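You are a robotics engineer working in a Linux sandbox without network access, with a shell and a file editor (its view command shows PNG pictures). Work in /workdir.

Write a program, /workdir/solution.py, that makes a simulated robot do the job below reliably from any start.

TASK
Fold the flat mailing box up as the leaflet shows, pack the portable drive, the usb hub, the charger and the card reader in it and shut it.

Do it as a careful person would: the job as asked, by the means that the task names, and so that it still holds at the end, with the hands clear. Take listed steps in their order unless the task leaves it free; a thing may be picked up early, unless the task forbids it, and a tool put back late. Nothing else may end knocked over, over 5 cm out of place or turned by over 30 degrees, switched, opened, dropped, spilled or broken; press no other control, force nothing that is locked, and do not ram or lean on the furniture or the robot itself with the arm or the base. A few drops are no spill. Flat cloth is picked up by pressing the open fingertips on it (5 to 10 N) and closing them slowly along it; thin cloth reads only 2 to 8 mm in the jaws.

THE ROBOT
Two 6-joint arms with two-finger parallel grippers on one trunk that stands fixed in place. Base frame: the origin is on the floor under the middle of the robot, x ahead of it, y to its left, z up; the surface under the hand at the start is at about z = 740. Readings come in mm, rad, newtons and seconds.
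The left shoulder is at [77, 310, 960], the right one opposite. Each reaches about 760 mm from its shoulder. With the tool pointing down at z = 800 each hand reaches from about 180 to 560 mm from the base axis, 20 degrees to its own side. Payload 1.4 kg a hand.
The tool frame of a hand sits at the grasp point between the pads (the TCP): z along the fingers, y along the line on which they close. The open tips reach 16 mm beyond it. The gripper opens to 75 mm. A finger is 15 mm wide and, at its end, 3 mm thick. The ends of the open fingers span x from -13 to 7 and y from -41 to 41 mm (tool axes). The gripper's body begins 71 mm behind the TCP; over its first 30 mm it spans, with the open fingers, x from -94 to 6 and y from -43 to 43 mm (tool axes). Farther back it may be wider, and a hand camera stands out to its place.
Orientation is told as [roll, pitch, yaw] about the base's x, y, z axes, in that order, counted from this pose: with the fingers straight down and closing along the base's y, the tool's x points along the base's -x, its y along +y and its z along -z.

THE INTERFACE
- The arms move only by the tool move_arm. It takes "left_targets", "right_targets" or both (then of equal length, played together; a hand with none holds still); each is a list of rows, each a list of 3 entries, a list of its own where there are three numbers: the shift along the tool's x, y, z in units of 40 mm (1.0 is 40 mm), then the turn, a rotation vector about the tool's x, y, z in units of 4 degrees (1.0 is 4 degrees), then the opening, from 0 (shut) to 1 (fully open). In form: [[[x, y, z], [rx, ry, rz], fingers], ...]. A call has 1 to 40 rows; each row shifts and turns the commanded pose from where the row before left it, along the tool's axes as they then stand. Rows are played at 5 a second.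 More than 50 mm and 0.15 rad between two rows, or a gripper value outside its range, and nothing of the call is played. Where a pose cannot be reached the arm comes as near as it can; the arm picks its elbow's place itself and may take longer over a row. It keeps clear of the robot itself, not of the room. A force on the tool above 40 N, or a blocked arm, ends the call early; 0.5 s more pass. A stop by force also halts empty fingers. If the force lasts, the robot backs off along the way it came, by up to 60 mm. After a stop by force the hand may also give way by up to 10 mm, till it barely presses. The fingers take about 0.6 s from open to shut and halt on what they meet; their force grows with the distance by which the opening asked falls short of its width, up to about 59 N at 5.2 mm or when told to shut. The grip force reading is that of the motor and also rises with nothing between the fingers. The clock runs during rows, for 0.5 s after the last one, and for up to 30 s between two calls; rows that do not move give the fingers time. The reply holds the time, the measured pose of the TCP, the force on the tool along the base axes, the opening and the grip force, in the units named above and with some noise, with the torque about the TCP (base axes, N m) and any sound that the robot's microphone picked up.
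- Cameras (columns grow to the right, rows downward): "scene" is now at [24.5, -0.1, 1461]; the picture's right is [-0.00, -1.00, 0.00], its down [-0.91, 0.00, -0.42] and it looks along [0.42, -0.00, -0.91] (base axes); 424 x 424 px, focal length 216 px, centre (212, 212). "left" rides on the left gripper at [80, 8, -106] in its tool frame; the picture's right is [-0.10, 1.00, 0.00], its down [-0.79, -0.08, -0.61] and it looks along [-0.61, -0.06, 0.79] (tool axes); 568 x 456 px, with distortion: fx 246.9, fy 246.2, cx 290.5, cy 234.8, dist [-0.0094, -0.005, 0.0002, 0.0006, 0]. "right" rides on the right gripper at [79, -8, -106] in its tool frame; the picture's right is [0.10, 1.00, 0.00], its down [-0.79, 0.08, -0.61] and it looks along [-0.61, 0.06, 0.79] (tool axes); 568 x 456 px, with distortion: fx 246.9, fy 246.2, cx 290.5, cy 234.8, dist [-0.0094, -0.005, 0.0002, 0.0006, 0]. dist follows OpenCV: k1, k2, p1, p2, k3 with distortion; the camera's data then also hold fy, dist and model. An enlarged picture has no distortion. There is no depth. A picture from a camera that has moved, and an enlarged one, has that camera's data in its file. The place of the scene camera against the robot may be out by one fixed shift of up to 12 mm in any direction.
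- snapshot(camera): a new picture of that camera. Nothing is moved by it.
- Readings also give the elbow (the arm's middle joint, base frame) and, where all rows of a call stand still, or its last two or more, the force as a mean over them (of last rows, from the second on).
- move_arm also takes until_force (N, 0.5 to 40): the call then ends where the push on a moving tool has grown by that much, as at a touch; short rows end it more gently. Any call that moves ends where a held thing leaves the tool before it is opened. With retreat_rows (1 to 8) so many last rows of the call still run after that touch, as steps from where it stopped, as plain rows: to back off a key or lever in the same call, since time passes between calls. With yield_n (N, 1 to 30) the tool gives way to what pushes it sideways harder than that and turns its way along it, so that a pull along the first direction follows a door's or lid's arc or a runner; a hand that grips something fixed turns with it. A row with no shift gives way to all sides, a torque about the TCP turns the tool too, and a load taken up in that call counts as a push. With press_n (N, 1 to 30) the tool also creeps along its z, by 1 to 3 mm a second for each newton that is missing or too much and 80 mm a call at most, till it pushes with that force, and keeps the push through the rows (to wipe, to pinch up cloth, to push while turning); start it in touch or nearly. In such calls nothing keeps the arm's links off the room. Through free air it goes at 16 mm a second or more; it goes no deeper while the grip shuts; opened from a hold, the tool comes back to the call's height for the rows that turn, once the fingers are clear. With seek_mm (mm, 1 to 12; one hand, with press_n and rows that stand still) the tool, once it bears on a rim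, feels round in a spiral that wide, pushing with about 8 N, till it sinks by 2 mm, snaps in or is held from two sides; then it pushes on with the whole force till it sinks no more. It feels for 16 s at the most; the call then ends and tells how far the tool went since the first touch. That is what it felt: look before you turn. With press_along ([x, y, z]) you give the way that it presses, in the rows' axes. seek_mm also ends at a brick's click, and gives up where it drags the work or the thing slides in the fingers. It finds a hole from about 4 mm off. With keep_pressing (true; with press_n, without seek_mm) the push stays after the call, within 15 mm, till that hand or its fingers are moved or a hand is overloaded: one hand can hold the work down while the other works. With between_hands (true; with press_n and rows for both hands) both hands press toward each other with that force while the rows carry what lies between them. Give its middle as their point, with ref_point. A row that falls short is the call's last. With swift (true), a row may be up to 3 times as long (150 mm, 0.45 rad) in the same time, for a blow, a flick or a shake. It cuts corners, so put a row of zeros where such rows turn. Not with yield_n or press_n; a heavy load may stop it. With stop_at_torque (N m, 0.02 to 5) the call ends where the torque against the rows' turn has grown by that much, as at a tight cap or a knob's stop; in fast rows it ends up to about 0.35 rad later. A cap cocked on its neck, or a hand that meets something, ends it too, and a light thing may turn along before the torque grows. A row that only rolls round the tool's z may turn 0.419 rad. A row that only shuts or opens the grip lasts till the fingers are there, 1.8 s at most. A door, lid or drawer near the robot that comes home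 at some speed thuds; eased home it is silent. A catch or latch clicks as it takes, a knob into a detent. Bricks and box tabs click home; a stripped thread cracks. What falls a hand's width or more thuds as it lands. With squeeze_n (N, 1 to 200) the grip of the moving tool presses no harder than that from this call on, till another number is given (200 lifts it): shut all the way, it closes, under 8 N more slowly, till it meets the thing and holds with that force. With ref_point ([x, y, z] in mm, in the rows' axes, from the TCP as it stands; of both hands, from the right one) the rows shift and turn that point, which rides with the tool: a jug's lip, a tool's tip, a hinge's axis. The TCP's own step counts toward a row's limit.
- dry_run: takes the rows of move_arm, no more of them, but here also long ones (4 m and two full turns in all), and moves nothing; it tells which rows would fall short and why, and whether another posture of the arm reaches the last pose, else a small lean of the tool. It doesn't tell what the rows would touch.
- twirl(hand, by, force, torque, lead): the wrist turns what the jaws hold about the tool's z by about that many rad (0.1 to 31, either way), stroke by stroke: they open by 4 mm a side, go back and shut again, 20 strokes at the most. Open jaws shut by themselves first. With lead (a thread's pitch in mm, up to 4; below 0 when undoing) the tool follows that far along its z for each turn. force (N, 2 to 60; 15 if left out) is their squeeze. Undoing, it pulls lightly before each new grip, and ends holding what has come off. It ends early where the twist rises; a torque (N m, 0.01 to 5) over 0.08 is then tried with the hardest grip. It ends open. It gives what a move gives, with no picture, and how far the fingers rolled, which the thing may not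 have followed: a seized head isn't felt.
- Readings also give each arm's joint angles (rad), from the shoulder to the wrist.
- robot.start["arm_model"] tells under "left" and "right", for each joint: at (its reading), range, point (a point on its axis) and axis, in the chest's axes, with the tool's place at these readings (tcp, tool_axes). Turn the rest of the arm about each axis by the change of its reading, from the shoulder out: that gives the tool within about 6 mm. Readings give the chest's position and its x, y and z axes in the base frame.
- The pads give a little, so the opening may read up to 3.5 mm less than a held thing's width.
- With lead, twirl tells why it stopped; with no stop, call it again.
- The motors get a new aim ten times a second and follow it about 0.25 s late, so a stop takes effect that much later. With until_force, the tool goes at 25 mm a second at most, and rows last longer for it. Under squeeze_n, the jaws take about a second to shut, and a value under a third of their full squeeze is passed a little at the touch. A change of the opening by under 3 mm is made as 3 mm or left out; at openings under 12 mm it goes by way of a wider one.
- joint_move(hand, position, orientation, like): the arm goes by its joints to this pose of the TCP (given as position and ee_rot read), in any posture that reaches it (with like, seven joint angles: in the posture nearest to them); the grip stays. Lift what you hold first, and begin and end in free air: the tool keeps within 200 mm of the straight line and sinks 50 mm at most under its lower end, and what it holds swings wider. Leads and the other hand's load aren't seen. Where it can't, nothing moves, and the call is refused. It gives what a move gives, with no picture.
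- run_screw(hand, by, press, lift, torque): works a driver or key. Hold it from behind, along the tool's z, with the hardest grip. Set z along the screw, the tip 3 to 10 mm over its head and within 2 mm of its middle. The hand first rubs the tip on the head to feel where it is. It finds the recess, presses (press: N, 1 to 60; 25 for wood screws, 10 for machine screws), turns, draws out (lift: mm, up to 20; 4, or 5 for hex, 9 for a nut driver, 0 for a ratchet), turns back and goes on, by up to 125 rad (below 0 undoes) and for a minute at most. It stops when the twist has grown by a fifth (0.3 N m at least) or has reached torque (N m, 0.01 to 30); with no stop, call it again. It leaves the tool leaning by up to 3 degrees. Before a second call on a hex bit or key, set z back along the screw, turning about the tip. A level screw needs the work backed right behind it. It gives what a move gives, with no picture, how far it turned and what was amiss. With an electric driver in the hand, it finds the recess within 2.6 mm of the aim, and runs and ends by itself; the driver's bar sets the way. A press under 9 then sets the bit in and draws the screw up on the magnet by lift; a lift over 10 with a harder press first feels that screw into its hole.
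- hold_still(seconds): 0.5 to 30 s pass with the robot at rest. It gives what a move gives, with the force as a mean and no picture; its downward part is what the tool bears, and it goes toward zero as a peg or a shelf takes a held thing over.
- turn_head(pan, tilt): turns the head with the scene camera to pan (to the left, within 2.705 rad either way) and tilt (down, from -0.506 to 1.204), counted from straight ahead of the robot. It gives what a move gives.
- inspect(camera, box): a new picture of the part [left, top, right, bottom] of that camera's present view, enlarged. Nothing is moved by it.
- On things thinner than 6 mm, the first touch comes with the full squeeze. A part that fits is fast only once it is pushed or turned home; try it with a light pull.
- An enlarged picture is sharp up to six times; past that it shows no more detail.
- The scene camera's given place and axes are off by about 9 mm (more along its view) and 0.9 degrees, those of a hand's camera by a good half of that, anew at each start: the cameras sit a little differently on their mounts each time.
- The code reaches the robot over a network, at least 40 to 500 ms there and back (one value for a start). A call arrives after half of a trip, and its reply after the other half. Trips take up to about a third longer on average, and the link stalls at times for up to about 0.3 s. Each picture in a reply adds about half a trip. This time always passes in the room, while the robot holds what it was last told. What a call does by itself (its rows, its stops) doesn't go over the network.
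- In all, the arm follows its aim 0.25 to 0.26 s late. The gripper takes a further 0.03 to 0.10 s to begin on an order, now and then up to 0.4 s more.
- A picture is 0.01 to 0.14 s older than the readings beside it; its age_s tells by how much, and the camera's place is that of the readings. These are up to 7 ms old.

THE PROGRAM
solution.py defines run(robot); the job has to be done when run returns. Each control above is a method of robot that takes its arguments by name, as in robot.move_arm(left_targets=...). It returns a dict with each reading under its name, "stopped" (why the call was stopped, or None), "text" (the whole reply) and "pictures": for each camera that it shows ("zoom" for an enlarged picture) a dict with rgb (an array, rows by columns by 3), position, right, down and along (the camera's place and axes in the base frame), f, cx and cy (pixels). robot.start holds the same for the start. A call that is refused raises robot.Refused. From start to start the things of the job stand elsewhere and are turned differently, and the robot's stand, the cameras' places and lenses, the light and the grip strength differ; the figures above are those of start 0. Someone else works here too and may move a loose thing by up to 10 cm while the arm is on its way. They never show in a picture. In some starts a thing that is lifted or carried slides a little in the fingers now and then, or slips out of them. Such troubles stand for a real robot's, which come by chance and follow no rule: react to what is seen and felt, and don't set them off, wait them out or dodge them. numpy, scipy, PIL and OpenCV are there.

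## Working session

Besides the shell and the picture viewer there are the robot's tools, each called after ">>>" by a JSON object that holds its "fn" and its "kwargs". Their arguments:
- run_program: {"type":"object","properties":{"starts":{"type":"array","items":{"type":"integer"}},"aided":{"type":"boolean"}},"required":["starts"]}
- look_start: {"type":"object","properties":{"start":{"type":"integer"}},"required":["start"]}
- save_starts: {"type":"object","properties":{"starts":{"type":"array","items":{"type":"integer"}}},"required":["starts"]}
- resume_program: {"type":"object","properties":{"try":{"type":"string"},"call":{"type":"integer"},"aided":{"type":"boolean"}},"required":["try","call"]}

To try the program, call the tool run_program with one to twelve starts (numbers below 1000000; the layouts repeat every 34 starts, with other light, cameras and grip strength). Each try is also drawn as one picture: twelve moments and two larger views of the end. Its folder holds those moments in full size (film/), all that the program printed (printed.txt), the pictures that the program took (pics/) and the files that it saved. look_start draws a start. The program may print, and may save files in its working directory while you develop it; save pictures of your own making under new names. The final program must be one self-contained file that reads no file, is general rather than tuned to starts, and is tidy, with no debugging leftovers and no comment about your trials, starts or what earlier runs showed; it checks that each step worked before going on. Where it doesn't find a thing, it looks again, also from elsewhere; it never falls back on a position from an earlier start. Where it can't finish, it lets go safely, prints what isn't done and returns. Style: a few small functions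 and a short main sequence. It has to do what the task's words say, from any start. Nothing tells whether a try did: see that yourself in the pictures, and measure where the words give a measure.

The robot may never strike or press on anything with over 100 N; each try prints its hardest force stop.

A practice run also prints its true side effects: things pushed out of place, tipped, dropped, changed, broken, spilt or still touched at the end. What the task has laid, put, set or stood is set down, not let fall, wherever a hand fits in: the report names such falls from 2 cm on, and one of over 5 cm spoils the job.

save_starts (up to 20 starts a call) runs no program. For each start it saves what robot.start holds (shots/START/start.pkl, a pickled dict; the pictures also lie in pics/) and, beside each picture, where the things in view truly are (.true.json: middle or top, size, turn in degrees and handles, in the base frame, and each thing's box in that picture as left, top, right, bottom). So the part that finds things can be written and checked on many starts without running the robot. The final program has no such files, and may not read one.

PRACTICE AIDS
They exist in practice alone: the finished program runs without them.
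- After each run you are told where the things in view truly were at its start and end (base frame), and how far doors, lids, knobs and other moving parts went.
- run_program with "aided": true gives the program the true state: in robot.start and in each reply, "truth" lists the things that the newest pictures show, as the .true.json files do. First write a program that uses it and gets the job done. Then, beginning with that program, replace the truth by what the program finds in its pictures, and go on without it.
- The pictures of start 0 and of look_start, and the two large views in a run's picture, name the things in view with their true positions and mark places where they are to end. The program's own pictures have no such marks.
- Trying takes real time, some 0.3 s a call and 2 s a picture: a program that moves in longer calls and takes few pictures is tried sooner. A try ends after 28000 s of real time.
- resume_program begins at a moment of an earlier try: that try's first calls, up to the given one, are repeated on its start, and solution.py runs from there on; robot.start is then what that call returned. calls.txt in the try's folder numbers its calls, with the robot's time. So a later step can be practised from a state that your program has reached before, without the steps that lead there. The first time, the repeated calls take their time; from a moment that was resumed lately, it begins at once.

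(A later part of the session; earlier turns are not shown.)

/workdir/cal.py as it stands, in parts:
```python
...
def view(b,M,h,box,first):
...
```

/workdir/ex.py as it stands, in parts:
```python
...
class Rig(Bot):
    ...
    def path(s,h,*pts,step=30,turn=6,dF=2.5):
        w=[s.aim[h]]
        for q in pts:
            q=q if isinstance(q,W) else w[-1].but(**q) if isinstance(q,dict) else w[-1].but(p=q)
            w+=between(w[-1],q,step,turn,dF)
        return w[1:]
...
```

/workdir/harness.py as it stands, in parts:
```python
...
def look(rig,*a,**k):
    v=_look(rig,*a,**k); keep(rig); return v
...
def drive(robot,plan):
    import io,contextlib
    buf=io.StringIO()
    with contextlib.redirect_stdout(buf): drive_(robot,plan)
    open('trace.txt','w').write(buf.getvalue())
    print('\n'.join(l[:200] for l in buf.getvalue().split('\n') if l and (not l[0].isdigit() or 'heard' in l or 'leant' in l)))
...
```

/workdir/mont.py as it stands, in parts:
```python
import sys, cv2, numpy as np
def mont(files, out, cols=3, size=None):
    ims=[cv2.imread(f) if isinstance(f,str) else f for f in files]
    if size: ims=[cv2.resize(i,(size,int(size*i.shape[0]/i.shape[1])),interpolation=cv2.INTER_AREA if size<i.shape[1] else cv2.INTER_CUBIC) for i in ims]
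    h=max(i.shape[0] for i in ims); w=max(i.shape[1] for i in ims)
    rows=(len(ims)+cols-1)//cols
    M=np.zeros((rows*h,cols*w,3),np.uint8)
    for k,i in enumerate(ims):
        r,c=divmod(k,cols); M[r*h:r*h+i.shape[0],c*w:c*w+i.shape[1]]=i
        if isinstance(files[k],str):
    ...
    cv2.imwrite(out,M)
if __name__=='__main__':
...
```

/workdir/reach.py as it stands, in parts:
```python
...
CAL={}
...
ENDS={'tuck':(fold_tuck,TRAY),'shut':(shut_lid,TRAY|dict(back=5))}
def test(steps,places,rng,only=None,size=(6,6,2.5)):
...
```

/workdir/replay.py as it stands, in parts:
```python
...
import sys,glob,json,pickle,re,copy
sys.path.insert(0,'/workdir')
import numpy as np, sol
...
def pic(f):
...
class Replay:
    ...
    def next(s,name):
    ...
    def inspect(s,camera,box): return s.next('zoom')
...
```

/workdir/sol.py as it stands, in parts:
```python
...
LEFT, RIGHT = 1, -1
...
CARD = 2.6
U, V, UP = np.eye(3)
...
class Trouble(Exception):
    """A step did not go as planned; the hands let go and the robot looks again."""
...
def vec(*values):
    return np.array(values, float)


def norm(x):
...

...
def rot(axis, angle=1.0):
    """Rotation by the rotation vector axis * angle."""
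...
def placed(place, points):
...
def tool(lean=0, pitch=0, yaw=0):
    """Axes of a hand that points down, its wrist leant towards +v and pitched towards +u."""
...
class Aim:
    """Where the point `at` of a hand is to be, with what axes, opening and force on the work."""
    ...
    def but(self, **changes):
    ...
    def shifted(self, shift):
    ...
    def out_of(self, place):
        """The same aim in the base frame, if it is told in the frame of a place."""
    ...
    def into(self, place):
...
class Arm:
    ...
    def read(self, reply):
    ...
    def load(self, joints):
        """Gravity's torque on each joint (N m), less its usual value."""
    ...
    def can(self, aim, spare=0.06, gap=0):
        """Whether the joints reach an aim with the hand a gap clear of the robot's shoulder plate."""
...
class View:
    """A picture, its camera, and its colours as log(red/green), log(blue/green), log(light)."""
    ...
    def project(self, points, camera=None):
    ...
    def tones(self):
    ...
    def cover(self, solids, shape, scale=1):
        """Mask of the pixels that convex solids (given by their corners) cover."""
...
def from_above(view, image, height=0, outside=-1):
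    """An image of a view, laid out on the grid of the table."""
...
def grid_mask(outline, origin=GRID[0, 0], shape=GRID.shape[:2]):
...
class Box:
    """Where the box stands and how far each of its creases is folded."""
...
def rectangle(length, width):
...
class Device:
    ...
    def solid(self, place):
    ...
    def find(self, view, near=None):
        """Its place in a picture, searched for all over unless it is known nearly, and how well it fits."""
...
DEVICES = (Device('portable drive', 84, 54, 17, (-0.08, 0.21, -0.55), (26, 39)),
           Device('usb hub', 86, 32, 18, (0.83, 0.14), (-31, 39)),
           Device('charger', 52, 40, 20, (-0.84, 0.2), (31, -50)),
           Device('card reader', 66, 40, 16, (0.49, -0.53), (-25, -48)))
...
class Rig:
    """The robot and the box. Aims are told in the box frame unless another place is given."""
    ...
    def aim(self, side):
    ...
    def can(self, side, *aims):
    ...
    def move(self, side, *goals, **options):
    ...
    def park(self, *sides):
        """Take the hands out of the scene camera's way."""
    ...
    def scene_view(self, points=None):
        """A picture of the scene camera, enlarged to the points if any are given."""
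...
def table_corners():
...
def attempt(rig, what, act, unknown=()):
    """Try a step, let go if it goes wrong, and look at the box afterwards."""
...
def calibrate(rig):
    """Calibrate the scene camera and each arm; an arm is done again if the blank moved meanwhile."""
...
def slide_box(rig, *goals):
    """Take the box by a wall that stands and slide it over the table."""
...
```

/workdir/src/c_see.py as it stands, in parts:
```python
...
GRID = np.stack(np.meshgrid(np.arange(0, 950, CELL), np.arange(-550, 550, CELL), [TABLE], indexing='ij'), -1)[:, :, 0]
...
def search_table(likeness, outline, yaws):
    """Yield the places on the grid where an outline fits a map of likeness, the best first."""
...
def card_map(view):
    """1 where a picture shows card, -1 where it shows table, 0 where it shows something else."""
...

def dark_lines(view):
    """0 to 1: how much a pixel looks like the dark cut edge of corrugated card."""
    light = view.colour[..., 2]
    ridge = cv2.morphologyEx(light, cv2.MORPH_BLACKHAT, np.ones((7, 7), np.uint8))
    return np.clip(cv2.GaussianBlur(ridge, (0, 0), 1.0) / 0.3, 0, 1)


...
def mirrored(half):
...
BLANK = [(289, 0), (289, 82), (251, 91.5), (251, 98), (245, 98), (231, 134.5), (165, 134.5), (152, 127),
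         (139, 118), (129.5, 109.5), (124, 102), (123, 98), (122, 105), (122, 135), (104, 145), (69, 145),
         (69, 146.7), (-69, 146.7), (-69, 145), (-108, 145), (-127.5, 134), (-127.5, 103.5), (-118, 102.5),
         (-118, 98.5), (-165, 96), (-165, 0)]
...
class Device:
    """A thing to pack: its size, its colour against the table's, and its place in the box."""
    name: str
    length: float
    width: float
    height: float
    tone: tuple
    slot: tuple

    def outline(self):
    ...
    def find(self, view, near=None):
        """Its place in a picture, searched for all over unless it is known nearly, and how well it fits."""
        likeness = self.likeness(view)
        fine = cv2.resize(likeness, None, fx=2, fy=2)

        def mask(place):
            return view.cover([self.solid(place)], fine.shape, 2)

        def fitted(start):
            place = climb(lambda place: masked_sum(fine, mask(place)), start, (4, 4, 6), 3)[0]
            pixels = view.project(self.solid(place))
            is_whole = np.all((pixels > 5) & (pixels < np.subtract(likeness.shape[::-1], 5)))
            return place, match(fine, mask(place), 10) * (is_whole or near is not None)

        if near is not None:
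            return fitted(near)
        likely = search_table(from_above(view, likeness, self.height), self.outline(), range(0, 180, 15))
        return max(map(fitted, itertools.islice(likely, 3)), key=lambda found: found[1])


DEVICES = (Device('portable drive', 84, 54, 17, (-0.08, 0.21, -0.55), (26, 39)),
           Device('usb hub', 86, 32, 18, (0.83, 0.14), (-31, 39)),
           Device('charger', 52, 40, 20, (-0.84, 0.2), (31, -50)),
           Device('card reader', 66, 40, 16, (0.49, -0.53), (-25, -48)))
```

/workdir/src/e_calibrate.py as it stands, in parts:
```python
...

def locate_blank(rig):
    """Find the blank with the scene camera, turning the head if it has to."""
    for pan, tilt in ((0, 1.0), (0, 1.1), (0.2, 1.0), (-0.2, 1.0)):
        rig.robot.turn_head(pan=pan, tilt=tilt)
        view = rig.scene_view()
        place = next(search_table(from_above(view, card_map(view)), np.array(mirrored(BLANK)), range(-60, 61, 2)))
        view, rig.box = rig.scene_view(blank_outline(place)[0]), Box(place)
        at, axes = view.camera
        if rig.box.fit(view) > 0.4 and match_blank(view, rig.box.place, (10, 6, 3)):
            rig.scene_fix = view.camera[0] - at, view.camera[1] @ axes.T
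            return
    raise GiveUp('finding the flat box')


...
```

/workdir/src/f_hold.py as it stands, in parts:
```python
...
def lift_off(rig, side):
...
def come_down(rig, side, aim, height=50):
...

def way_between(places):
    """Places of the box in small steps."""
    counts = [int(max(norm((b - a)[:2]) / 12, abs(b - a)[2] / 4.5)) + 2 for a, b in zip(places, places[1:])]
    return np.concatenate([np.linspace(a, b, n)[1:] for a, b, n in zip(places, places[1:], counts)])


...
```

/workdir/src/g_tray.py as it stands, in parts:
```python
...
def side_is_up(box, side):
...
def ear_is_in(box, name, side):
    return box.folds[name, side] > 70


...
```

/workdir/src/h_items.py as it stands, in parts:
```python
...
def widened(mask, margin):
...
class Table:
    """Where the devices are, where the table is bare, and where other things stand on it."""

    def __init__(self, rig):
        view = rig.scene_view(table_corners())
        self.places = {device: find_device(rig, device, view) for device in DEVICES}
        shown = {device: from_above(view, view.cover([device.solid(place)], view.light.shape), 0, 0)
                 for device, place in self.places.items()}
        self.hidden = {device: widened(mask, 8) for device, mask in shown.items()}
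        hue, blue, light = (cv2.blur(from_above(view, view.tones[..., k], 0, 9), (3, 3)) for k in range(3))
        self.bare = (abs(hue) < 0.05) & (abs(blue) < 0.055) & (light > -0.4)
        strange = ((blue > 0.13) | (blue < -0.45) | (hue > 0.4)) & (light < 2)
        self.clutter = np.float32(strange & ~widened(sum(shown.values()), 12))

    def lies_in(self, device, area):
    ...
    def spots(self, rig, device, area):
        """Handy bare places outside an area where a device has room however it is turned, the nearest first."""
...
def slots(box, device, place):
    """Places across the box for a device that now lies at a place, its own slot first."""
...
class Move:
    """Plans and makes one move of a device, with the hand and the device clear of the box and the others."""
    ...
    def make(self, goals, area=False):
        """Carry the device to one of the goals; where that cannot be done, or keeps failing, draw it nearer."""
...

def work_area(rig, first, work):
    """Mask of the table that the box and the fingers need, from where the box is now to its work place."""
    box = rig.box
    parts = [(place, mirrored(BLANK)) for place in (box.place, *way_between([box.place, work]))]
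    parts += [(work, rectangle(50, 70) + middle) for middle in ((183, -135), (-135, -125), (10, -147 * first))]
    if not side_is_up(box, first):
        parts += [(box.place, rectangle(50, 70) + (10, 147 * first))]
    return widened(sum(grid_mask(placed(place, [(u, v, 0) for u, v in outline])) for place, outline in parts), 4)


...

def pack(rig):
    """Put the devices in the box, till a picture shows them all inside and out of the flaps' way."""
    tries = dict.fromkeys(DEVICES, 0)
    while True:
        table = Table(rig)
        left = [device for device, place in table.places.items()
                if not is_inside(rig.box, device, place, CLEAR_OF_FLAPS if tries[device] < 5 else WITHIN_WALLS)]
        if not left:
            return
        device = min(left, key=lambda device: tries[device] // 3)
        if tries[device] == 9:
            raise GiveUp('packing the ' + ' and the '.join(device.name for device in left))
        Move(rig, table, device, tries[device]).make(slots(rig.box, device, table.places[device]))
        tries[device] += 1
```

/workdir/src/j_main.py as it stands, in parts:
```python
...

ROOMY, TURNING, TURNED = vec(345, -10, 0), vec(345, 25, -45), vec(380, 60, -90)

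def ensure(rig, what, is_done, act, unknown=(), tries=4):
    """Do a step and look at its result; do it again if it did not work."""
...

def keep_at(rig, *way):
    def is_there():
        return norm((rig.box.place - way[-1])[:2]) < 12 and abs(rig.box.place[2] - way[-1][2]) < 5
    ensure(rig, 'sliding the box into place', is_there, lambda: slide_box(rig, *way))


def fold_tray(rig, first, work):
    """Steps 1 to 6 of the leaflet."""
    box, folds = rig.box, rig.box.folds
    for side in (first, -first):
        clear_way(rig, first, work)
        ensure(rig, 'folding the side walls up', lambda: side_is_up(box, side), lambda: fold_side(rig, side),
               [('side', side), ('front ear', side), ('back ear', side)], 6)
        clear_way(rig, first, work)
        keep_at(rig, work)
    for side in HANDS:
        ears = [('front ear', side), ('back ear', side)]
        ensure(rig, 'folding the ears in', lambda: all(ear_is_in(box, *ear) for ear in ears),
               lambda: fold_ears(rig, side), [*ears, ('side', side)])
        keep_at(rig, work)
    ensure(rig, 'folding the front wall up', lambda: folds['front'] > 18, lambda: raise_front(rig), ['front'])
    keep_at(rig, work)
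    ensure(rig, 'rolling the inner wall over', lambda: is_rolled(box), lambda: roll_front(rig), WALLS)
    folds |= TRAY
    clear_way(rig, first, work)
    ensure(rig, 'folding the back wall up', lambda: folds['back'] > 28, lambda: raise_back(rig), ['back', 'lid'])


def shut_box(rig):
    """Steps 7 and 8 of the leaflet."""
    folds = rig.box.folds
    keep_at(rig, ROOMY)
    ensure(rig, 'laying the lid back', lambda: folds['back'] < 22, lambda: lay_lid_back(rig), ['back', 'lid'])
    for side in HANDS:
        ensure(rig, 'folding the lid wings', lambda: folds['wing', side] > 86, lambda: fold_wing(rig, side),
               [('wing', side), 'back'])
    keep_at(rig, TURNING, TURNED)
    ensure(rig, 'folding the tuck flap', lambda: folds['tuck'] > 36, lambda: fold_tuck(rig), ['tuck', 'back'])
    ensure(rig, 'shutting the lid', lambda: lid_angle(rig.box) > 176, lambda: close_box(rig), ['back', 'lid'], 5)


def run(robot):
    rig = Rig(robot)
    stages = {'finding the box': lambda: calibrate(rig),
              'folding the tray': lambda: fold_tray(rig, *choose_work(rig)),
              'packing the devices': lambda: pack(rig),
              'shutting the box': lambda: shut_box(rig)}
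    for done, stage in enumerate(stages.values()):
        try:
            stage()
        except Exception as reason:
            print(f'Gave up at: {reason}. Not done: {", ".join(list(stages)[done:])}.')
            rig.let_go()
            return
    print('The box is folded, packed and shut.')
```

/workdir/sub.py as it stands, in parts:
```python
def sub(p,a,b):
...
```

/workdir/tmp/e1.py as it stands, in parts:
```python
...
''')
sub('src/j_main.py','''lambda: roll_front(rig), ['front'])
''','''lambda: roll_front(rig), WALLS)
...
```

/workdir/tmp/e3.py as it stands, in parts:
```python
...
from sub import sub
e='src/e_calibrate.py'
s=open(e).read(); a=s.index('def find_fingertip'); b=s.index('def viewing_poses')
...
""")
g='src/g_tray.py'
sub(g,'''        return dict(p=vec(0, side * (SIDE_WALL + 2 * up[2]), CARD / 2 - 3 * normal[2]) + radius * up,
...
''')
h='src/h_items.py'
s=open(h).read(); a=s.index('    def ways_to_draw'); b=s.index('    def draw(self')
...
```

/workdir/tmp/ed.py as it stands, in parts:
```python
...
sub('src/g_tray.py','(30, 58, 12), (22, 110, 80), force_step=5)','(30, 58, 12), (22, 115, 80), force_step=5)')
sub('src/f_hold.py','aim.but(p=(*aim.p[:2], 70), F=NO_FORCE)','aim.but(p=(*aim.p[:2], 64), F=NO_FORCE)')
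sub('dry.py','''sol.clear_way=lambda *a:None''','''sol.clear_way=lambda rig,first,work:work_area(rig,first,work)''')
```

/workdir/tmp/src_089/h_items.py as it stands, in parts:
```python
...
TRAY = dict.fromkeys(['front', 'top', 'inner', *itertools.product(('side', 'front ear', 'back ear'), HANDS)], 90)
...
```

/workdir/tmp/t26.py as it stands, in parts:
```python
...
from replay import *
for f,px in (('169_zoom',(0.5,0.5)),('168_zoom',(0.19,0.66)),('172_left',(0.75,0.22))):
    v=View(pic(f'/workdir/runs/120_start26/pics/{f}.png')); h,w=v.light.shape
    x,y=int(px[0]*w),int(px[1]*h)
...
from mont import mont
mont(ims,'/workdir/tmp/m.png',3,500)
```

```bash
cd /workdir; grep -h LOOK runs/1[01]*/trace.txt | python3 -c "
import sys,re,collections
import numpy as np
D=collections.defaultdict(list)
for l in sys.stdin:
    m=re.findall(r'(\w+)=(-?\d+)\((-?\d+)\)',l); names=[a for a,_,_ in m]
    for a,b,c in m:
        kind='ears' if 'BE' in ''.join(names[1:2]) and 'FE' in names[0] else 'side' if names[0] in('LS','RS') else 'other'
        if int(c)>55: D[kind,a[1:] if a[0] in 'LR' else a].append((int(b),int(c)))
for k,v in D.items():
    v=np.array(v); print(k,len(v),'seen',np.percentile(v[:,0],[0,5,25,50,95]),'true',np.percentile(v[:,1],[0,5,25,50,95]),'err',np.percentile(v[:,0]-v[:,1],[0,5,50,95,100]))
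"
cat > tmp/bare.py <<'E'
import sys; sys.path.insert(0,'/workdir')
from replay import *
from mont import mont
ims=[]
for n in range(20,28):
    fs=sorted(glob.glob(f'/workdir/runs/120_start{n}/pics/*zoom.png'))
    for f in fs[4:]:
        v=View(pic(f))
        if v.project(table_corners()).min()>-80 : break
    hue, blue, light = (cv2.blur(from_above(v, v.tones[..., k], 0, 9), (3, 3)) for k in range(3))
    bare = (abs(hue) < 0.05) & (abs(blue) < 0.055) & (light > -0.4)
    rgb=np.dstack([from_above(v,np.float32(v.picture['rgb'][...,k]),0,0) for k in (2,1,0)])
    im=np.uint8(rgb); im[bare]=im[bare]*0.6+np.array([0,90,0])
    for y in (-200,-300,-400): im[:,int((y+550)/4)]=(0,0,255)
    for x in (200,650): im[x//4]=(255,0,0)
    im=np.ascontiguousarray(im[25:210][::-1,::-1]); im=cv2.resize(im,None,fx=1.7,fy=1.7); cv2.putText(im,str(n),(5,20),0,0.7,(0,255,255),2); ims.append(im)
mont(ims,'/workdir/tmp/m.png',4)
E
python3 tmp/bare.py
```

```text
('side', 'S') 55 seen [56.  58.1 80.5 82.  90. ] true [56.  58.8 80.  82.  90. ] err [-3.  -1.3  0.   1.  19. ]
('ears', 'FE') 21 seen [78. 78. 80. 81. 84.] true [78. 78. 79. 79. 81.] err [-2. -1.  2.  4.  4.]
('ears', 'BE') 21 seen [82. 87. 88. 89. 92.] true [91. 91. 92. 93. 93.] err [-11.  -6.  -4.  -1.   0.]
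('ears', 'S') 21 seen [77. 78. 78. 79. 81.] true [76. 76. 77. 78. 79.] err [0. 0. 1. 3. 3.]
('other', 'FW') 13 seen [84.  84.  84.  87.  88.8] true [89. 89. 89. 89. 89.] err [-5.  -5.  -2.  -0.2  1. ]
('other', 'FE') 18 seen [78.   80.55 82.   84.   86.15] true [79. 79. 81. 82. 83.] err [-3.   -0.45  2.    4.15  5.  ]
('other', 'S') 29 seen [73.  74.8 78.  79.  90. ] true [71.  72.6 77.  78.  90. ] err [-2.  -2.   1.   1.6  3. ]
('other', 'F') 5 seen [59.  59.2 60.  60.  61.8] true [56.  56.2 57.  57.  58.8] err [2.  2.2 3.  3.8 4. ]
```

View /workdir/tmp/m.png

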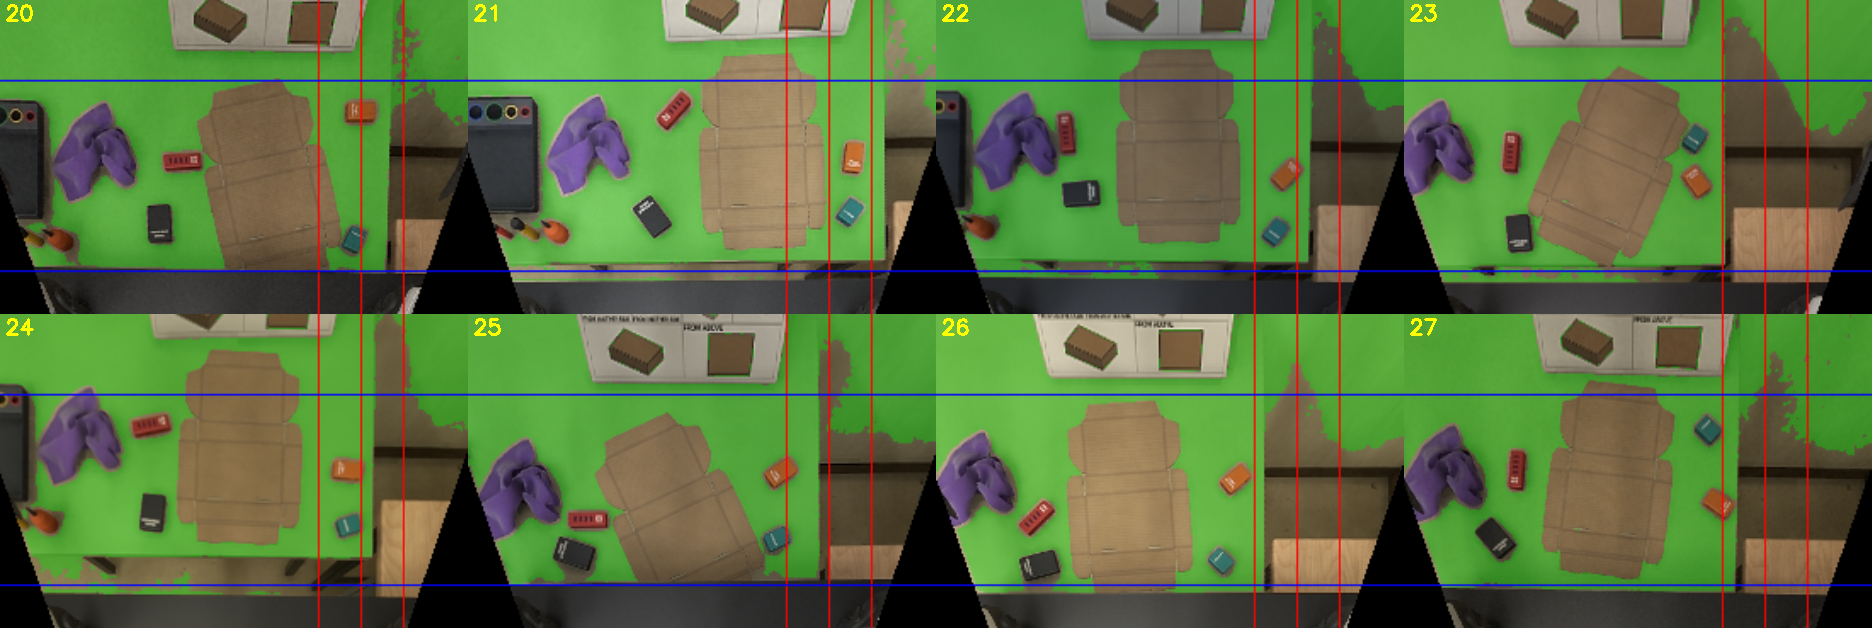

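```bash
cd /workdir; cat > tmp/drv.py <<'E'
import sys; sys.path.insert(0,'/workdir')
from replay import *
np.set_printoptions(precision=2,suppress=True)
v=View(pic('/workdir/runs/120_start26/pics/169_zoom.png')); w=View(pic('/workdir/runs/120_start26/pics/168_zoom.png')); v.table_colour=w.table_colour
h=v.light.shape[0]; x=int(0.5*h)
for y in range(int(0.57*h),int(0.72*h),int(h*0.008)): print(y,v.tones[y,x])
F=[]
for f in sorted(glob.glob('/workdir/runs/1[01]*/finds.pkl')):
    F+=[(f.split('/')[-2],)+x for x in pickle.load(open(f,'rb')) if x[0]=='portable drive']
print(len(F)); pickle.dump(F,open('/workdir/tmp/drv.pkl','wb'))
import collections
by=collections.defaultdict(list)
for x in F: by[x[0]].append(round(float(x[-1]),2))
for k,s in by.items(): print(k,len(s),min(s),np.median(s))
E
python3 tmp/drv.py
```

```text
241 [-0.08  0.21 -1.05]
244 [-0.07  0.21 -1.06]
247 [-0.07  0.22 -0.85]
250 [-0.05  0.18 -1.35]
253 [-0.01  0.02 -1.64]
256 [ 0.   -0.05 -1.5 ]
259 [ 0.02 -0.01 -1.27]
262 [-0.    0.03 -0.91]
265 [ 0.    0.03 -0.81]
268 [-0.    0.02 -0.68]
271 [ 0.    0.02 -0.56]
274 [ 0.01  0.01 -0.51]
277 [ 0.01  0.   -0.53]
280 [ 0.01  0.01 -0.51]
283 [ 0.01 -0.01 -0.48]
286 [ 0.01 -0.   -0.43]
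289 [ 0.01 -0.01 -0.43]
292 [ 0.01 -0.01 -0.43]
295 [ 0.01 -0.01 -0.41]
298 [ 0.01 -0.01 -0.41]
301 [ 0.   -0.02 -0.43]
304 [ 0.01 -0.01 -0.43]
385
100_start10 25 0.32 0.51
100_start12 14 0.34 0.69
100_start13 8 0.57 0.58
100_start14 21 0.33 0.67
101_start10 18 0.34 0.54
101_start13 15 0.32 0.56
101_start15 12 0.44 0.645
101_start17 13 0.33 0.52
102_start18 15 0.3 0.55
102_start19 12 0.36 0.53
102_start4 13 0.35 0.64
102_start6 12 0.37 0.66
106_start14 12 0.28 0.32999999999999996
107_start14 6 0.32 0.37
108_start14 17 0.31 0.68
108_start34 13 0.34 0.68
108_start43 4 0.62 0.62
108_start45 12 0.32 0.56
110_start14 14 0.2 0.68
110_start39 13 0.38 0.49
110_start43 3 0.61 0.61
110_start52 13 0.39 0.49
115_start35 12 0.24 0.635
115_start36 14 0.29 0.6
115_start37 2 0.56 0.565
115_start38 13 0.3 0.67
115_start40 13 0.3 0.64
115_start41 15 0.31 0.65
115_start43 13 0.35 0.6
115_start44 18 0.29 0.475
```

```bash
cd /workdir; cat > tmp/drv2.py <<'E'
import sys; sys.path.insert(0,'/workdir')
from replay import *
from mont import mont
np.set_printoptions(precision=2,suppress=True)
class Dark(Device):
    def likeness(self, view):
        hue, blue, light = np.moveaxis(view.tones, -1, 0)
        dark = np.clip(5 * (3.3 * np.minimum(blue, 0.15) - 0.62 * light - 0.6), -1, 1)
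        coloured = np.clip(10 * np.maximum(abs(hue + 0.04) - 0.13, blue - 0.38), 0, 2)
        return np.float32(np.maximum(dark - coloured, -1))
D0=DEVICES[0]; D1=Dark(D0.name,D0.length,D0.width,D0.height,D0.tone,D0.slot)
F=pickle.load(open('/workdir/tmp/drv.pkl','rb'))[::3]
R=[];ims=[]
for run,_,picture,cam,near,p,q in F:
    v=View(picture); v.camera=cam
    a,qa=D0.find(v,near); b,qb=D1.find(v,near); d=b-a
    R.append(('dist' in picture,qa,qb,norm(d[:2]),abs(d[2])))
    if qb<0.55 or norm(d[:2])>3.5:
        if len(ims)<24:
            px=v.project(D0.solid(b)); c=px.mean(0).astype(int); r=int(np.ptp(px,axis=0).max()*0.8)
            im=np.ascontiguousarray(picture['rgb'][...,::-1]); L=cv2.cvtColor(np.uint8((D1.likeness(v)+1)*127),cv2.COLOR_GRAY2BGR)
            for pl,col in ((a,(0,0,255)),(b,(0,255,0))): im[cv2.Canny(v.cover([D0.solid(pl)],v.light.shape)*255,10,20)>0]=col
            both=np.hstack([cv2.resize(cv2.getRectSubPix(x,(2*r,2*r),tuple(map(float,c))),(160,160)) for x in (im,L)])
            cv2.putText(both,f'{qa:.2f} {qb:.2f}',(2,12),0,0.45,(0,255,255),1); ims.append(both)
R=np.array(R)
for h in (0,1): print(h,(R[:,0]==h).sum(),'\n',np.percentile(R[R[:,0]==h][:,1:],[0,5,25,50,95,100],axis=0))
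for f in ('169_zoom','168_zoom','172_left','177_left'):
    v=View(pic(f'/workdir/runs/120_start26/pics/{f}.png')); print(f,D0.find(v),D1.find(v))
mont(ims,'/workdir/tmp/m.png',6)
E
time python3 tmp/drv2.py
```

```text
0 119 
 [[0.26 0.47 0.   0.  ]
 [0.32 0.51 0.5  0.  ]
 [0.39 0.54 0.71 0.  ]
 [0.54 0.6  1.41 0.75]
 [0.67 0.69 5.73 1.5 ]
 [0.68 0.71 7.57 2.25]]
1 10 
 [[0.62 0.68 0.   0.  ]
 [0.63 0.71 0.   0.  ]
 [0.73 0.74 0.55 0.  ]
 [0.76 0.75 0.85 0.38]
 [0.82 0.77 1.28 0.75]
 [0.83 0.78 1.41 0.75]]
169_zoom (array([244., 299.,  99.]), np.float64(0.18878718967354807)) (array([242.5, 298. , 105. ]), np.float64(0.5475874673909796))
168_zoom (array([239., 298., 105.]), np.float64(0.47979414396688513)) (array([241.5, 299. , 106.5]), np.float64(0.7564423177357282))
172_left (array([257.5 , 309.  , 101.25]), np.float64(0.47716191590369605)) (array([258.5, 310. , 100.5]), np.float64(0.6066742637031156))
177_left (array([557.,  27., 126.]), np.float64(0.3612181845312965)) (array([579., 295.,  45.]), np.float64(0.35194152476365803))
real	0m11.777s
user	0m11.532s
sys	0m0.461s
```

View /workdir/tmp/m.png

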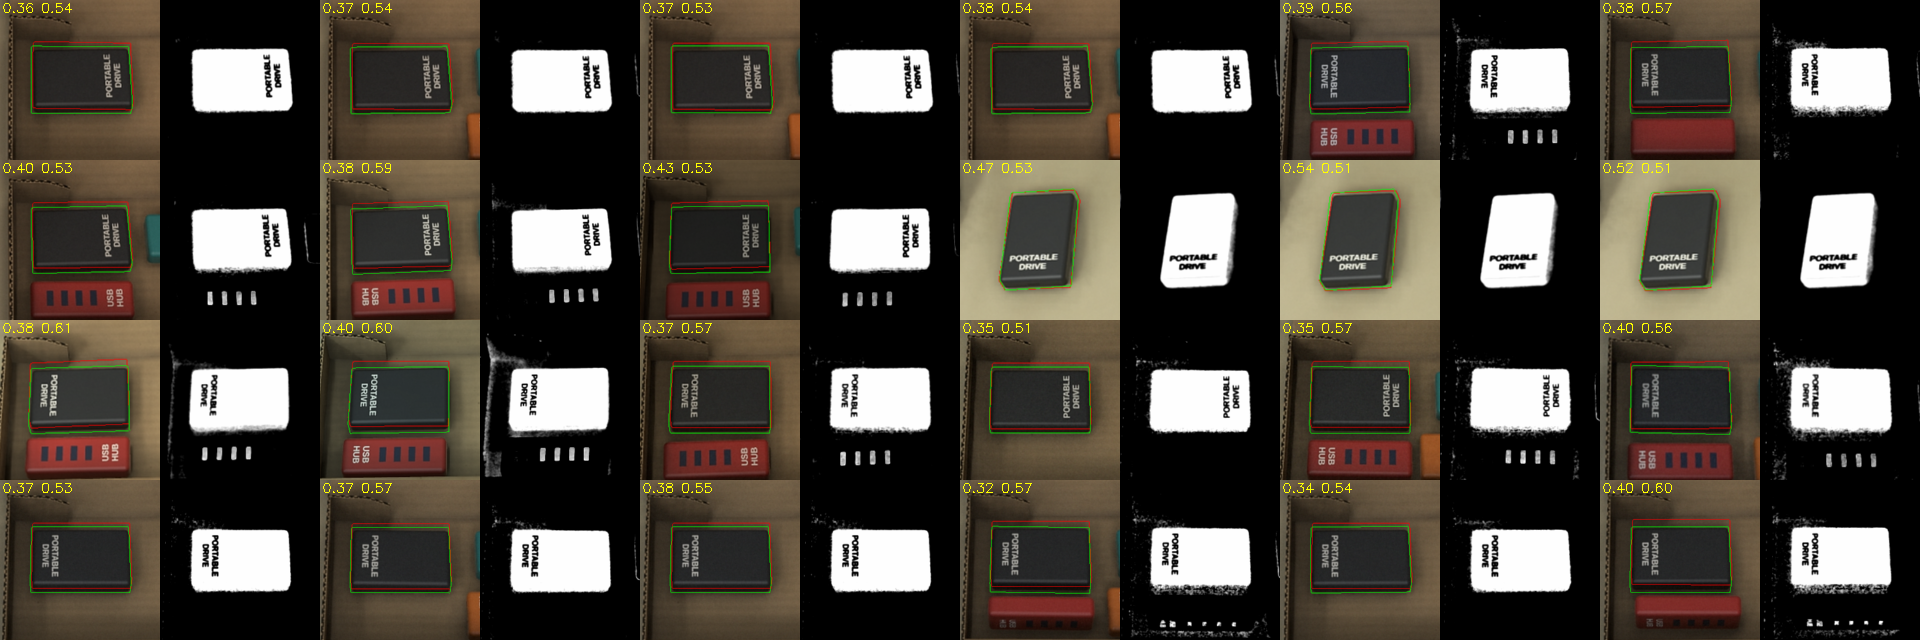

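```bash
cd /workdir; cat > tmp/e121.py <<'E'
import sys; sys.path.insert(0,'/workdir')
from sub import sub
sub('src/c_see.py',"""DEVICES = (Device('portable drive', 84, 54, 17, (-0.08, 0.21, -0.55), (26, 39)),
           Device('usb hub', 86, 32, 18, (0.83, 0.14), (-31, 39)),
           Device('charger', 52, 40, 20, (-0.84, 0.2), (31, -50)),
           Device('card reader', 66, 40, 16, (0.49, -0.53), (-25, -48)))""",
"""DEVICES = (Device('portable drive', 84, 54, 17, None, (26, 39)),
           Device('usb hub', 86, 32, 18, (0.83, 0.14), (-31, 39)),
           Device('charger', 52, 40, 20, (-0.84, 0.2), (31, -50)),
           Device('card reader', 66, 40, 16, (0.49, -0.53), (-25, -48)))""")
sub('src/c_see.py','''    def likeness(self, view):
        """1 where a picture has the device's colour and -1 where it has not."""
        tones, tone = (view.tones * (1, 1, 0.6))[..., :len(self.tone)], vec(*self.tone)
        share = tones @ tone / (tone @ tone)
        astray = np.linalg.norm(tones - share[..., None] * tone, axis=-1) / norm(tone)
        likeness = np.clip(6 * (share - 0.45), -1, 1) - np.clip(10 * (astray / np.maximum(share, 1) - 0.2), 0, 2)
        return np.float32(np.maximum(likeness, -1))

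''','')
sub('src/c_see.py',"likeness = self.likeness(view)","likeness = colour_map(view, vec(*self.tone)) if self.tone else black_map(view)")
sub('src/c_see.py',"its colour against the table's, and its place in the box.","its colour against the table's (None for black), and its place in the box.")
sub('src/c_see.py','''def dark_lines(view):''','''def colour_map(view, tone):
    """1 where a picture has a colour and -1 where it has not."""
    share = view.tones[..., :2] @ tone / (tone @ tone)
    astray = np.linalg.norm(view.tones[..., :2] - share[..., None] * tone, axis=-1) / norm(tone)
    likeness = np.clip(6 * (share - 0.45), -1, 1) - np.clip(10 * (astray / np.maximum(share, 1) - 0.2), 0, 2)
    return np.float32(np.maximum(likeness, -1))


def black_map(view):
    """The same for black: darker and bluer than the table, or else darker than any shadow."""
    hue, blue, light = np.moveaxis(view.tones, -1, 0)
    dark = np.clip(5 * (3.3 * np.minimum(blue, 0.15) - 0.62 * light - 0.6), -1, 1)
    coloured = np.clip(10 * np.maximum(abs(hue + 0.04) - 0.13, blue - 0.38), 0, 2)
    return np.float32(np.maximum(dark - coloured, -1))


def dark_lines(view):''')
# the table's edge
sub('src/h_items.py','''"""Where the devices are, where the table is bare, and where other things stand on it."""''','''"""Where the devices are, where the table is bare and ends on the right, and where other things stand on it."""''')
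sub('src/h_items.py','''        strange = ''','''        near = (GRID[:, 0, 0] > 260) & (GRID[:, 0, 0] < 480)
        self.edge = GRID[0, np.argmax(self.bare[near].mean(0) > 0.3), 1]
        self.bare &= GRID[..., 1] >= self.edge
        strange = ''')
sub('src/j_main.py',"ROOMY, TURNING, TURNED = vec(345, -10, 0), vec(345, 25, -45), vec(380, 60, -90)","ROOMY, TURNING = vec(345, -10, 0), vec(345, 25, -45)")
sub('src/j_main.py','''def shut_box(rig):
    """Steps 7 and 8 of the leaflet."""
    folds = rig.box.folds
''','''def shut_box(rig):
    """Steps 7 and 8 of the leaflet; for the tuck, the lid is turned to the right, with table to spare beyond it."""
    folds, turned = rig.box.folds, vec(380, max(60, Table(rig).edge + 320), -90)
''')
sub('src/j_main.py',"keep_at(rig, TURNING, TURNED)","keep_at(rig, TURNING, turned)")
sub('src/j_main.py',"lambda: side_is_up(box, side), lambda: fold_side","lambda: folds['side', side] > 76, lambda: fold_side")
sub('src/g_tray.py',"    return box.folds[name, side] > 70","    return box.folds[name, side] > (78 if name == 'back ear' else 70)")
# a blank that lies any way round
sub('src/e_calibrate.py','''def locate_blank(rig):''','''def search_blank(view):
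    return next(search_table(from_above(view, card_map(view)), np.array(mirrored(BLANK)), range(-180, 180, 2)))


def locate_blank(rig):''')
sub('src/e_calibrate.py','''        view = rig.scene_view()
        place = next(search_table(from_above(view, card_map(view)), np.array(mirrored(BLANK)), range(-60, 61, 2)))
''','''        place = search_blank(rig.scene_view())
''')
sub('src/f_hold.py','''def way_between(places):
    """Places of the box in small steps."""
    counts = [int(max(norm((b - a)[:2]) / 12, abs(b - a)[2] / 4.5)) + 2 for a, b in zip(places, places[1:])]
    return np.concatenate([np.linspace(a, b, n)[1:] for a, b, n in zip(places, places[1:], counts)])
''','''def way_between(places, pivot=0):
    """Places of the box in small steps, with its point at u = pivot going straight from each to the next."""
    def moved(place, u):
        return place + rot(UP, place[2]) @ U * u

    ends = [moved(place, pivot) for place in places]
    counts = [int(max(norm((b - a)[:2]) / 12, abs(b - a)[2] / 4.5)) + 2 for a, b in zip(ends, ends[1:])]
    return [moved(step, -pivot) for a, b, n in zip(ends, ends[1:], counts) for step in np.linspace(a, b, n)[1:]]


def drag_blank(rig, way):
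    """Press the open fingers on the flat blank and take it along as much of a way as a hand can go."""
    def pulls(press):
        """Aims that push against the table's friction under both fingertips."""
        aims, tips = [], press.p + np.outer((-39, 39), press.R[:, 1])
        for before, place in zip([rig.box.place, *way], way):
            steps = placed(place, tips) - placed(before, tips)
            heading = np.mean([step / max(norm(step), 0.1) for step in steps], 0)
            aims.append(press.out_of(place).but(F=10 * (0.5 * heading - UP)))
        return aims

    def progress(side, press):
        aims = itertools.takewhile(lambda aim: all(map(rig.arms[side].can, (aim, aim.shifted(50 * UP)))), pulls(press))
        return len(list(aims)) * rig.can(side, press, press.shifted(50 * UP))

    presses = [(side, Aim((u, v, CARD), tool(yaw=yaw), 75, at=(-3, 0, 16))) for u in (50, 0, 100) for v in (0, -50, 50)
               for side in HANDS for yaw in range(0, 360, 30)]
    side, press = max(presses, key=lambda option: min(progress(*option), 22))
    count = progress(side, press)
    if not count:
        raise Trouble('no hand reaches it')
    aims = [aim.into(rig.box.place) for aim in pulls(press)[:count]]
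    come_down(rig, side, press.shifted(10 * UP), 40)
    rig.move(side, press, dict(F=-10 * UP), step=5)
    rig.move(side, dict(F=aims[0].F), *aims, dict(F=-4 * UP), slack=50)
    lift_off(rig, side)
    place = search_blank(rig.scene_view())
    place[2] += 360 * round((way[count - 1][2] - place[2]) / 360)
    rig.box.place = place
''')
E
python3 tmp/e121.py; ./build.sh; cat build.sh; cat tmp/harness_solution.py; cat reach.py | head -70
```

```text
1919 sol.py
#!/bin/bash
cd /workdir; cat src/[a-z]_*.py > sol.py; python3 -m pyflakes sol.py 2>/dev/null; wc -l sol.py
import sys; sys.path.insert(0,'/workdir')
from harness import *
def plan(rig):
    calibrate(rig)
    first,work=choose_work(rig); print('work',first,work)
    fold_tray(rig,first,work)
    pack(rig)
    shut_box(rig)
    print('ALL DONE')
def run(robot): drive(robot,plan)
"""offline: which steps cannot be reached, over the calibrations met so far"""
import sys,pickle,glob,inspect,traceback; sys.path.insert(0,'/workdir')
import numpy as np, sol, fake2
from sol import *
np.set_printoptions(precision=0,suppress=True,linewidth=200)
CAL={}
for f in sorted(glob.glob('runs/*/rigs.pkl')):
    if int(f.split('/')[1][:3])<85: continue
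    try: S=pickle.load(open(f,'rb'))
    except Exception: continue
    if S: CAL[f.split('/')[1].split('_')[1]]=S[sorted(S)[-1]]['arms']
class R:
    class Refused(Exception): pass
    start=pickle.load(open('shots/0/start.pkl','rb'))
    def dry_run(s,**k): return dict(text='')
def play(rig,poses,**o):
    for side,own in poses.items(): rig.arms[side].told=own[-1]
    if o.get('squeeze_n')==12: rig.clicks=2
Rig.play=play; Rig.tip=lambda rig,side: rig.aim(side).p; Rig.opening=lambda rig,side:3
def make(cal,place,folds={}):
    rig=Rig(R()); rig.box=Box(place,folds)
    for s in HANDS: rig.arms[s].errors=CAL[cal][s].errors
    rig.park(); return rig
SIDES={('side',1):82,('side',-1):82}; EARS={(e,s):85 for e in('front ear','back ear') for s in HANDS}
OUT={(e,s):-27 for e in('front ear','back ear') for s in HANDS}
TRAYS={'sideL':(lambda r:fold_side(r,1),{}),'sideR':(lambda r:fold_side(r,-1),{}),'earsL':(lambda r:fold_ears(r,1),SIDES|OUT),'earsR':(lambda r:fold_ears(r,-1),SIDES|OUT),
 'front':(raise_front,SIDES|EARS),'roll':(roll_front,SIDES|EARS|dict(front=45)),'back':(raise_back,TRAY),'toRoomy':(lambda r:slide_box(r,ROOMY),TRAY)}
LIDS={'lay':(lay_lid_back,TRAY|dict(back=38)),'wingL':(lambda r:fold_wing(r,1),TRAY),'wingR':(lambda r:fold_wing(r,-1),TRAY),'turn':(lambda r:slide_box(r,TURNING,TURNED),TRAY)}
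ENDS={'tuck':(fold_tuck,TRAY),'shut':(shut_lid,TRAY|dict(back=5))}
def test(steps,places,rng,only=None,size=(6,6,2.5)):
    for w in places:
        bad={}
        for cal in CAL:
            for n,(act,folds) in steps.items():
                if only and n not in only: continue
                try: act(make(cal,vec(*w)+rng.uniform(-1,1,3)*size,folds))
                except Trouble as e: bad.setdefault((n,[f'{f.name}:{f.lineno}' for f in traceback.extract_tb(e.__traceback__)][1:4][-2]),[]).append(cal[5:])
        print(vec(*w),{k:','.join(v) for k,v in bad.items()},flush=True)
if __name__=='__main__':
    print(list(CAL)); rng=np.random.default_rng(0); only=sys.argv[1:]
    test(TRAYS,[(351,-100,0),(351,25,0),(371,-75,0),(391,-50,0),(391,25,0)],rng,only)
    test(LIDS,[ROOMY],rng,only); test(ENDS,[TURNED],rng,only)
```

```bash
cd /workdir; cat > tmp/e122.py <<'E'
import sys; sys.path.insert(0,'/workdir')
from sub import sub
s=open('src/h_items.py').read()
a=s.index('def work_area('); b=s.index('def pack(')
s=s[:a]+'''def lies_badly(box):
    """Whether the blank is turned too far, or lies too near the robot, to have a side wall folded where it is."""
    is_flat = not any(side_is_up(box, side) for side in HANDS)
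    return is_flat and (abs(box.place[2]) > 32 or min(placed(box.place, [147 * V, -147 * V])[:, 0]) < 265)


@dataclass
class Work:
    """Where the box is to be folded, the side wall to begin with, and the point that it turns about on its way."""
    place: np.ndarray
    first: int
    pivot: float

    def way(self, box):
        return way_between([box.place, self.place], self.pivot)

    def area(self, box):
        """Mask of the table that the box and the fingers need, from where the box is now."""
        parts = [(place, mirrored(BLANK)) for place in (box.place, *self.way(box))]
        parts += [(self.place, rectangle(50, 70) + at) for at in ((183, -135), (-135, -125), (10, -147 * self.first))]
        if not side_is_up(box, self.first):
            parts += [(self.place if lies_badly(box) else box.place, rectangle(50, 70) + (10, 147 * self.first))]
        return widened(sum(grid_mask(placed(place, [(u, v, 0) for u, v in outline])) for place, outline in parts), 4)


def choose_work(rig):
    """A work place in good reach, with few devices in the way to it and room to move those to."""
    table, box = Table(rig), rig.box
    first = min(HANDS, key=lambda side: norm(placed(box.place, 147 * side * V) - rig.arms[side].base))

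    def cost(work):
        area = work.area(box)
        blocked = sum(table.lies_in(device, area) for device in DEVICES)
        cluttered = np.sum(table.clutter * area * (GRID[..., 0] > 230)) / 50
        return blocked + cluttered + norm((work.place - box.place)[:2]) / 200

    yaws = [yaw for yaw in (-360, 0, 360) if abs(yaw - box.place[2]) < 215]
    pivots = range(0, 121, 30) if lies_badly(box) else [0]
    work = min((Work(vec(x, y, yaw), first, pivot) for x in (351, 371, 391) for y in range(-100, 26, 25)
                if x - y <= 451 and y > min(table.edge + 170, 0) for yaw in yaws for pivot in pivots), key=cost)
    box.place[2], work.place[2] = box.place[2] - work.place[2], 0
    return work


def clear_way(rig, work):
    """Move aside the devices that lie in the way, and fetch those that could not be packed from where they lie."""
    tray = Box(work.place, TRAY | {'back': 38, ('back ear', LEFT): 90, ('back ear', RIGHT): 90})
    tries = dict.fromkeys(DEVICES, 0)

    def is_amiss(device):
        goals = slots(tray, device, table.places[device])[:2]
        return table.lies_in(device, area) or not Move(rig, table, device, box=tray).plan(goals)

    while True:
        table, area = Table(rig), work.area(rig.box)
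        amiss = [device for device in DEVICES if tries[device] < 4 and is_amiss(device)]
        if not amiss:
            return
        device = min(amiss, key=tries.get)
        Move(rig, table, device, tries[device]).make(table.spots(rig, device, area), widened(area, 8))
        tries[device] += 1


'''+s[b:]
open('src/h_items.py','w').write(s)
sub('src/j_main.py','''def keep_at(rig, *way):
    def is_there():
        return norm((rig.box.place - way[-1])[:2]) < 12 and abs(rig.box.place[2] - way[-1][2]) < 5
    ensure(rig, 'sliding the box into place', is_there, lambda: slide_box(rig, *way))
''','''def is_at(box, place, distance=12, angle=5):
    return norm((box.place - place)[:2]) < distance and abs(box.place[2] - place[2]) < angle


def keep_at(rig, *way):
    ensure(rig, 'sliding the box into place', lambda: is_at(rig.box, way[-1]), lambda: slide_box(rig, *way))


def straighten_blank(rig, work):
    def stroke():
        clear_way(rig, work)
        drag_blank(rig, work.way(rig.box))
    ensure(rig, 'turning the flat box', lambda: is_at(rig.box, work.place, 25, 10), stroke, tries=7)
''')
sub('src/j_main.py','''def fold_tray(rig, first, work):''','def fold_tray(rig, work):')
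sub('src/j_main.py','''    for side in (first, -first):
''','''    if lies_badly(box):
        straighten_blank(rig, work)
    for side in (work.first, -work.first):
''')
s=open('src/j_main.py').read()
s=s.replace('clear_way(rig, first, work)','clear_way(rig, work)').replace('keep_at(rig, work)','keep_at(rig, work.place)').replace('*choose_work(rig)','choose_work(rig)')
open('src/j_main.py','w').write(s)
sub('tmp/harness_solution.py',"""first,work=choose_work(rig); print('work',first,work)
    fold_tray(rig,first,work)""","""work=choose_work(rig); print('work',work)
    fold_tray(rig,work)""")
E
python3 tmp/e122.py; ./build.sh
cat > solution.py <<'E'
import sys; sys.path.insert(0,'/workdir')
from harness import *
def plan(rig):
    calibrate(rig); rig.look()
    work=choose_work(rig); print('work',work, rig.box.place)
    t=Table(rig); print('edge',t.edge,t.places.values())
    pickle.dump((t,work,rig.box,rig.arms),open('table.pkl','wb'))
    for k in range(4):
        if is_at(rig.box,work.place,25,10): break
        attempt(rig,'drag',lambda: drag_blank(rig,work.way(rig.box)))
        print('now',rig.box.place)
def run(robot): drive(robot,plan)
E
cat > tmp/dragtest.py <<'E'
import sys; sys.path.insert(0,'/workdir')
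import os; os.chdir('/workdir')
from reach import *
import time
sol.search_blank=lambda view: LAST[0].copy()
Rig.scene_view=lambda rig,p=None: None
LAST=[None]
_lift=sol.lift_off
for start,pivot in (((430,22,172),0),((430,22,172),60),((430,22,-188),60),((430,22,-188),120),((482,-90,-68),60),((283,26,24),0)):
    cal=list(CAL)[0]; rig=make(cal,vec(*start)); work=Work(vec(351,0,0),1,pivot)
    for k in range(5):
        if is_at(rig.box,work.place,25,10): break
        way=work.way(rig.box); t=time.time()
        def lift(rig,side):
            fr=inspect.currentframe().f_back.f_locals; LAST[0]=way[fr['count']-1]; print('   ',side,fr['press'].p,fr['count'],len(way),LAST[0],round(time.time()-t,1)); _lift(rig,side)
        sol.lift_off=lift
        try: drag_blank(rig,way)
        except Trouble as e: print('trouble',e); break
        rig.park()
    print(start,pivot,rig.box.place)
TU=[(380,y,-90) for y in (60,100,120)]
test(ENDS,TU,np.random.default_rng(0))
for y in (100,120): test({'turn':(lambda r:slide_box(r,TURNING,vec(380,y,-90)),TRAY)},[ROOMY],np.random.default_rng(0))
E
time python3 tmp/dragtest.py
```

```text
1949 sol.py
    1 [50.  0.  3.] 26 39 [377.   7.  57.] 3.8
    1 [50.  0.  3.] 13 13 [351.   0.   0.] 2.1
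(430, 22, 172) 0 [351.   0.   0.]
    1 [50.  0.  3.] 28 39 [360. -36.  49.] 3.7
    1 [50.  0.  3.] 11 11 [351.   0.   0.] 1.3
(430, 22, 172) 60 [351.   0.   0.]
    1 [50.  0.  3.] 42 42 [351.   0.   0.] 3.7
(430, 22, -188) 60 [351.   0.   0.]
    1 [50.  0.  3.] 42 42 [351.   0.   0.] 3.8
(430, 22, -188) 120 [351.   0.   0.]
    -1 [50.  0.  3.] 16 16 [351.   0.   0.] 1.6
(482, -90, -68) 60 [351.   0.   0.]
    1 [50.  0.  3.] 7 7 [351.   0.   0.] 1.3
(283, 26, 24) 0 [351.   0.   0.]Traceback (most recent call last):
  File "/workdir/tmp/dragtest.py", line 22, in <module>
    test(ENDS,TU,np.random.default_rng(0))
    ~~~~^^^^^^^^^^^^^^^^^^^^^^^^^^^^^^^^^^
  File "/workdir/reach.py", line 36, in test
    try: act(make(cal,vec(*w)+rng.uniform(-1,1,3)*size,folds))
         ~~~^^^^^^^^^^^^^^^^^^^^^^^^^^^^^^^^^^^^^^^^^^^^^^^^^^
  File "/workdir/sol.py", line 1783, in fold_tuck
    fold_flap(rig, RIGHT, 'tuck', vec(251, 0, 0), ((183, 0, 2), 21, 35, -5), -5, 6.2, 85, turn=90)
    ~~~~~~~~~^^^^^^^^^^^^^^^^^^^^^^^^^^^^^^^^^^^^^^^^^^^^^^^^^^^^^^^^^^^^^^^^^^^^^^^^^^^^^^^^^^^^^
  File "/workdir/sol.py", line 1773, in fold_flap
    lift_off(rig, -side)
    ~~~~~~~~^^^^^^^^^^^^
  File "/workdir/tmp/dragtest.py", line 15, in lift
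    fr=inspect.currentframe().f_back.f_locals; LAST[0]=way[fr['count']-1]; print('   ',side,fr['press'].p,fr['count'],len(way),LAST[0],round(time.time()-t,1)); _lift(rig,side)
                                                           ~~^^^^^^^^^
KeyError: "local variable ''count'' is not defined"

real	0m22.767s
user	0m22.378s
sys	0m0.308s
```

```bash
cd /workdir; cat > tmp/r2.py <<'E'
import sys; sys.path.insert(0,'/workdir')
import os; os.chdir('/workdir')
from reach import *
TU=[(380,y,-90) for y in (100,120)]
test(ENDS,TU,np.random.default_rng(0))
for y in (100,120): test({'turn':(lambda r:slide_box(r,TURNING,vec(380,y,-90)),TRAY)},[ROOMY],np.random.default_rng(0))
E
time python3 tmp/r2.py
```

```text
[380. 100. -90.] {}
[380. 120. -90.] {}
[345. -10.   0.] {}
[345. -10.   0.] {}
real	0m16.528s
user	0m16.414s
sys	0m0.264s
```

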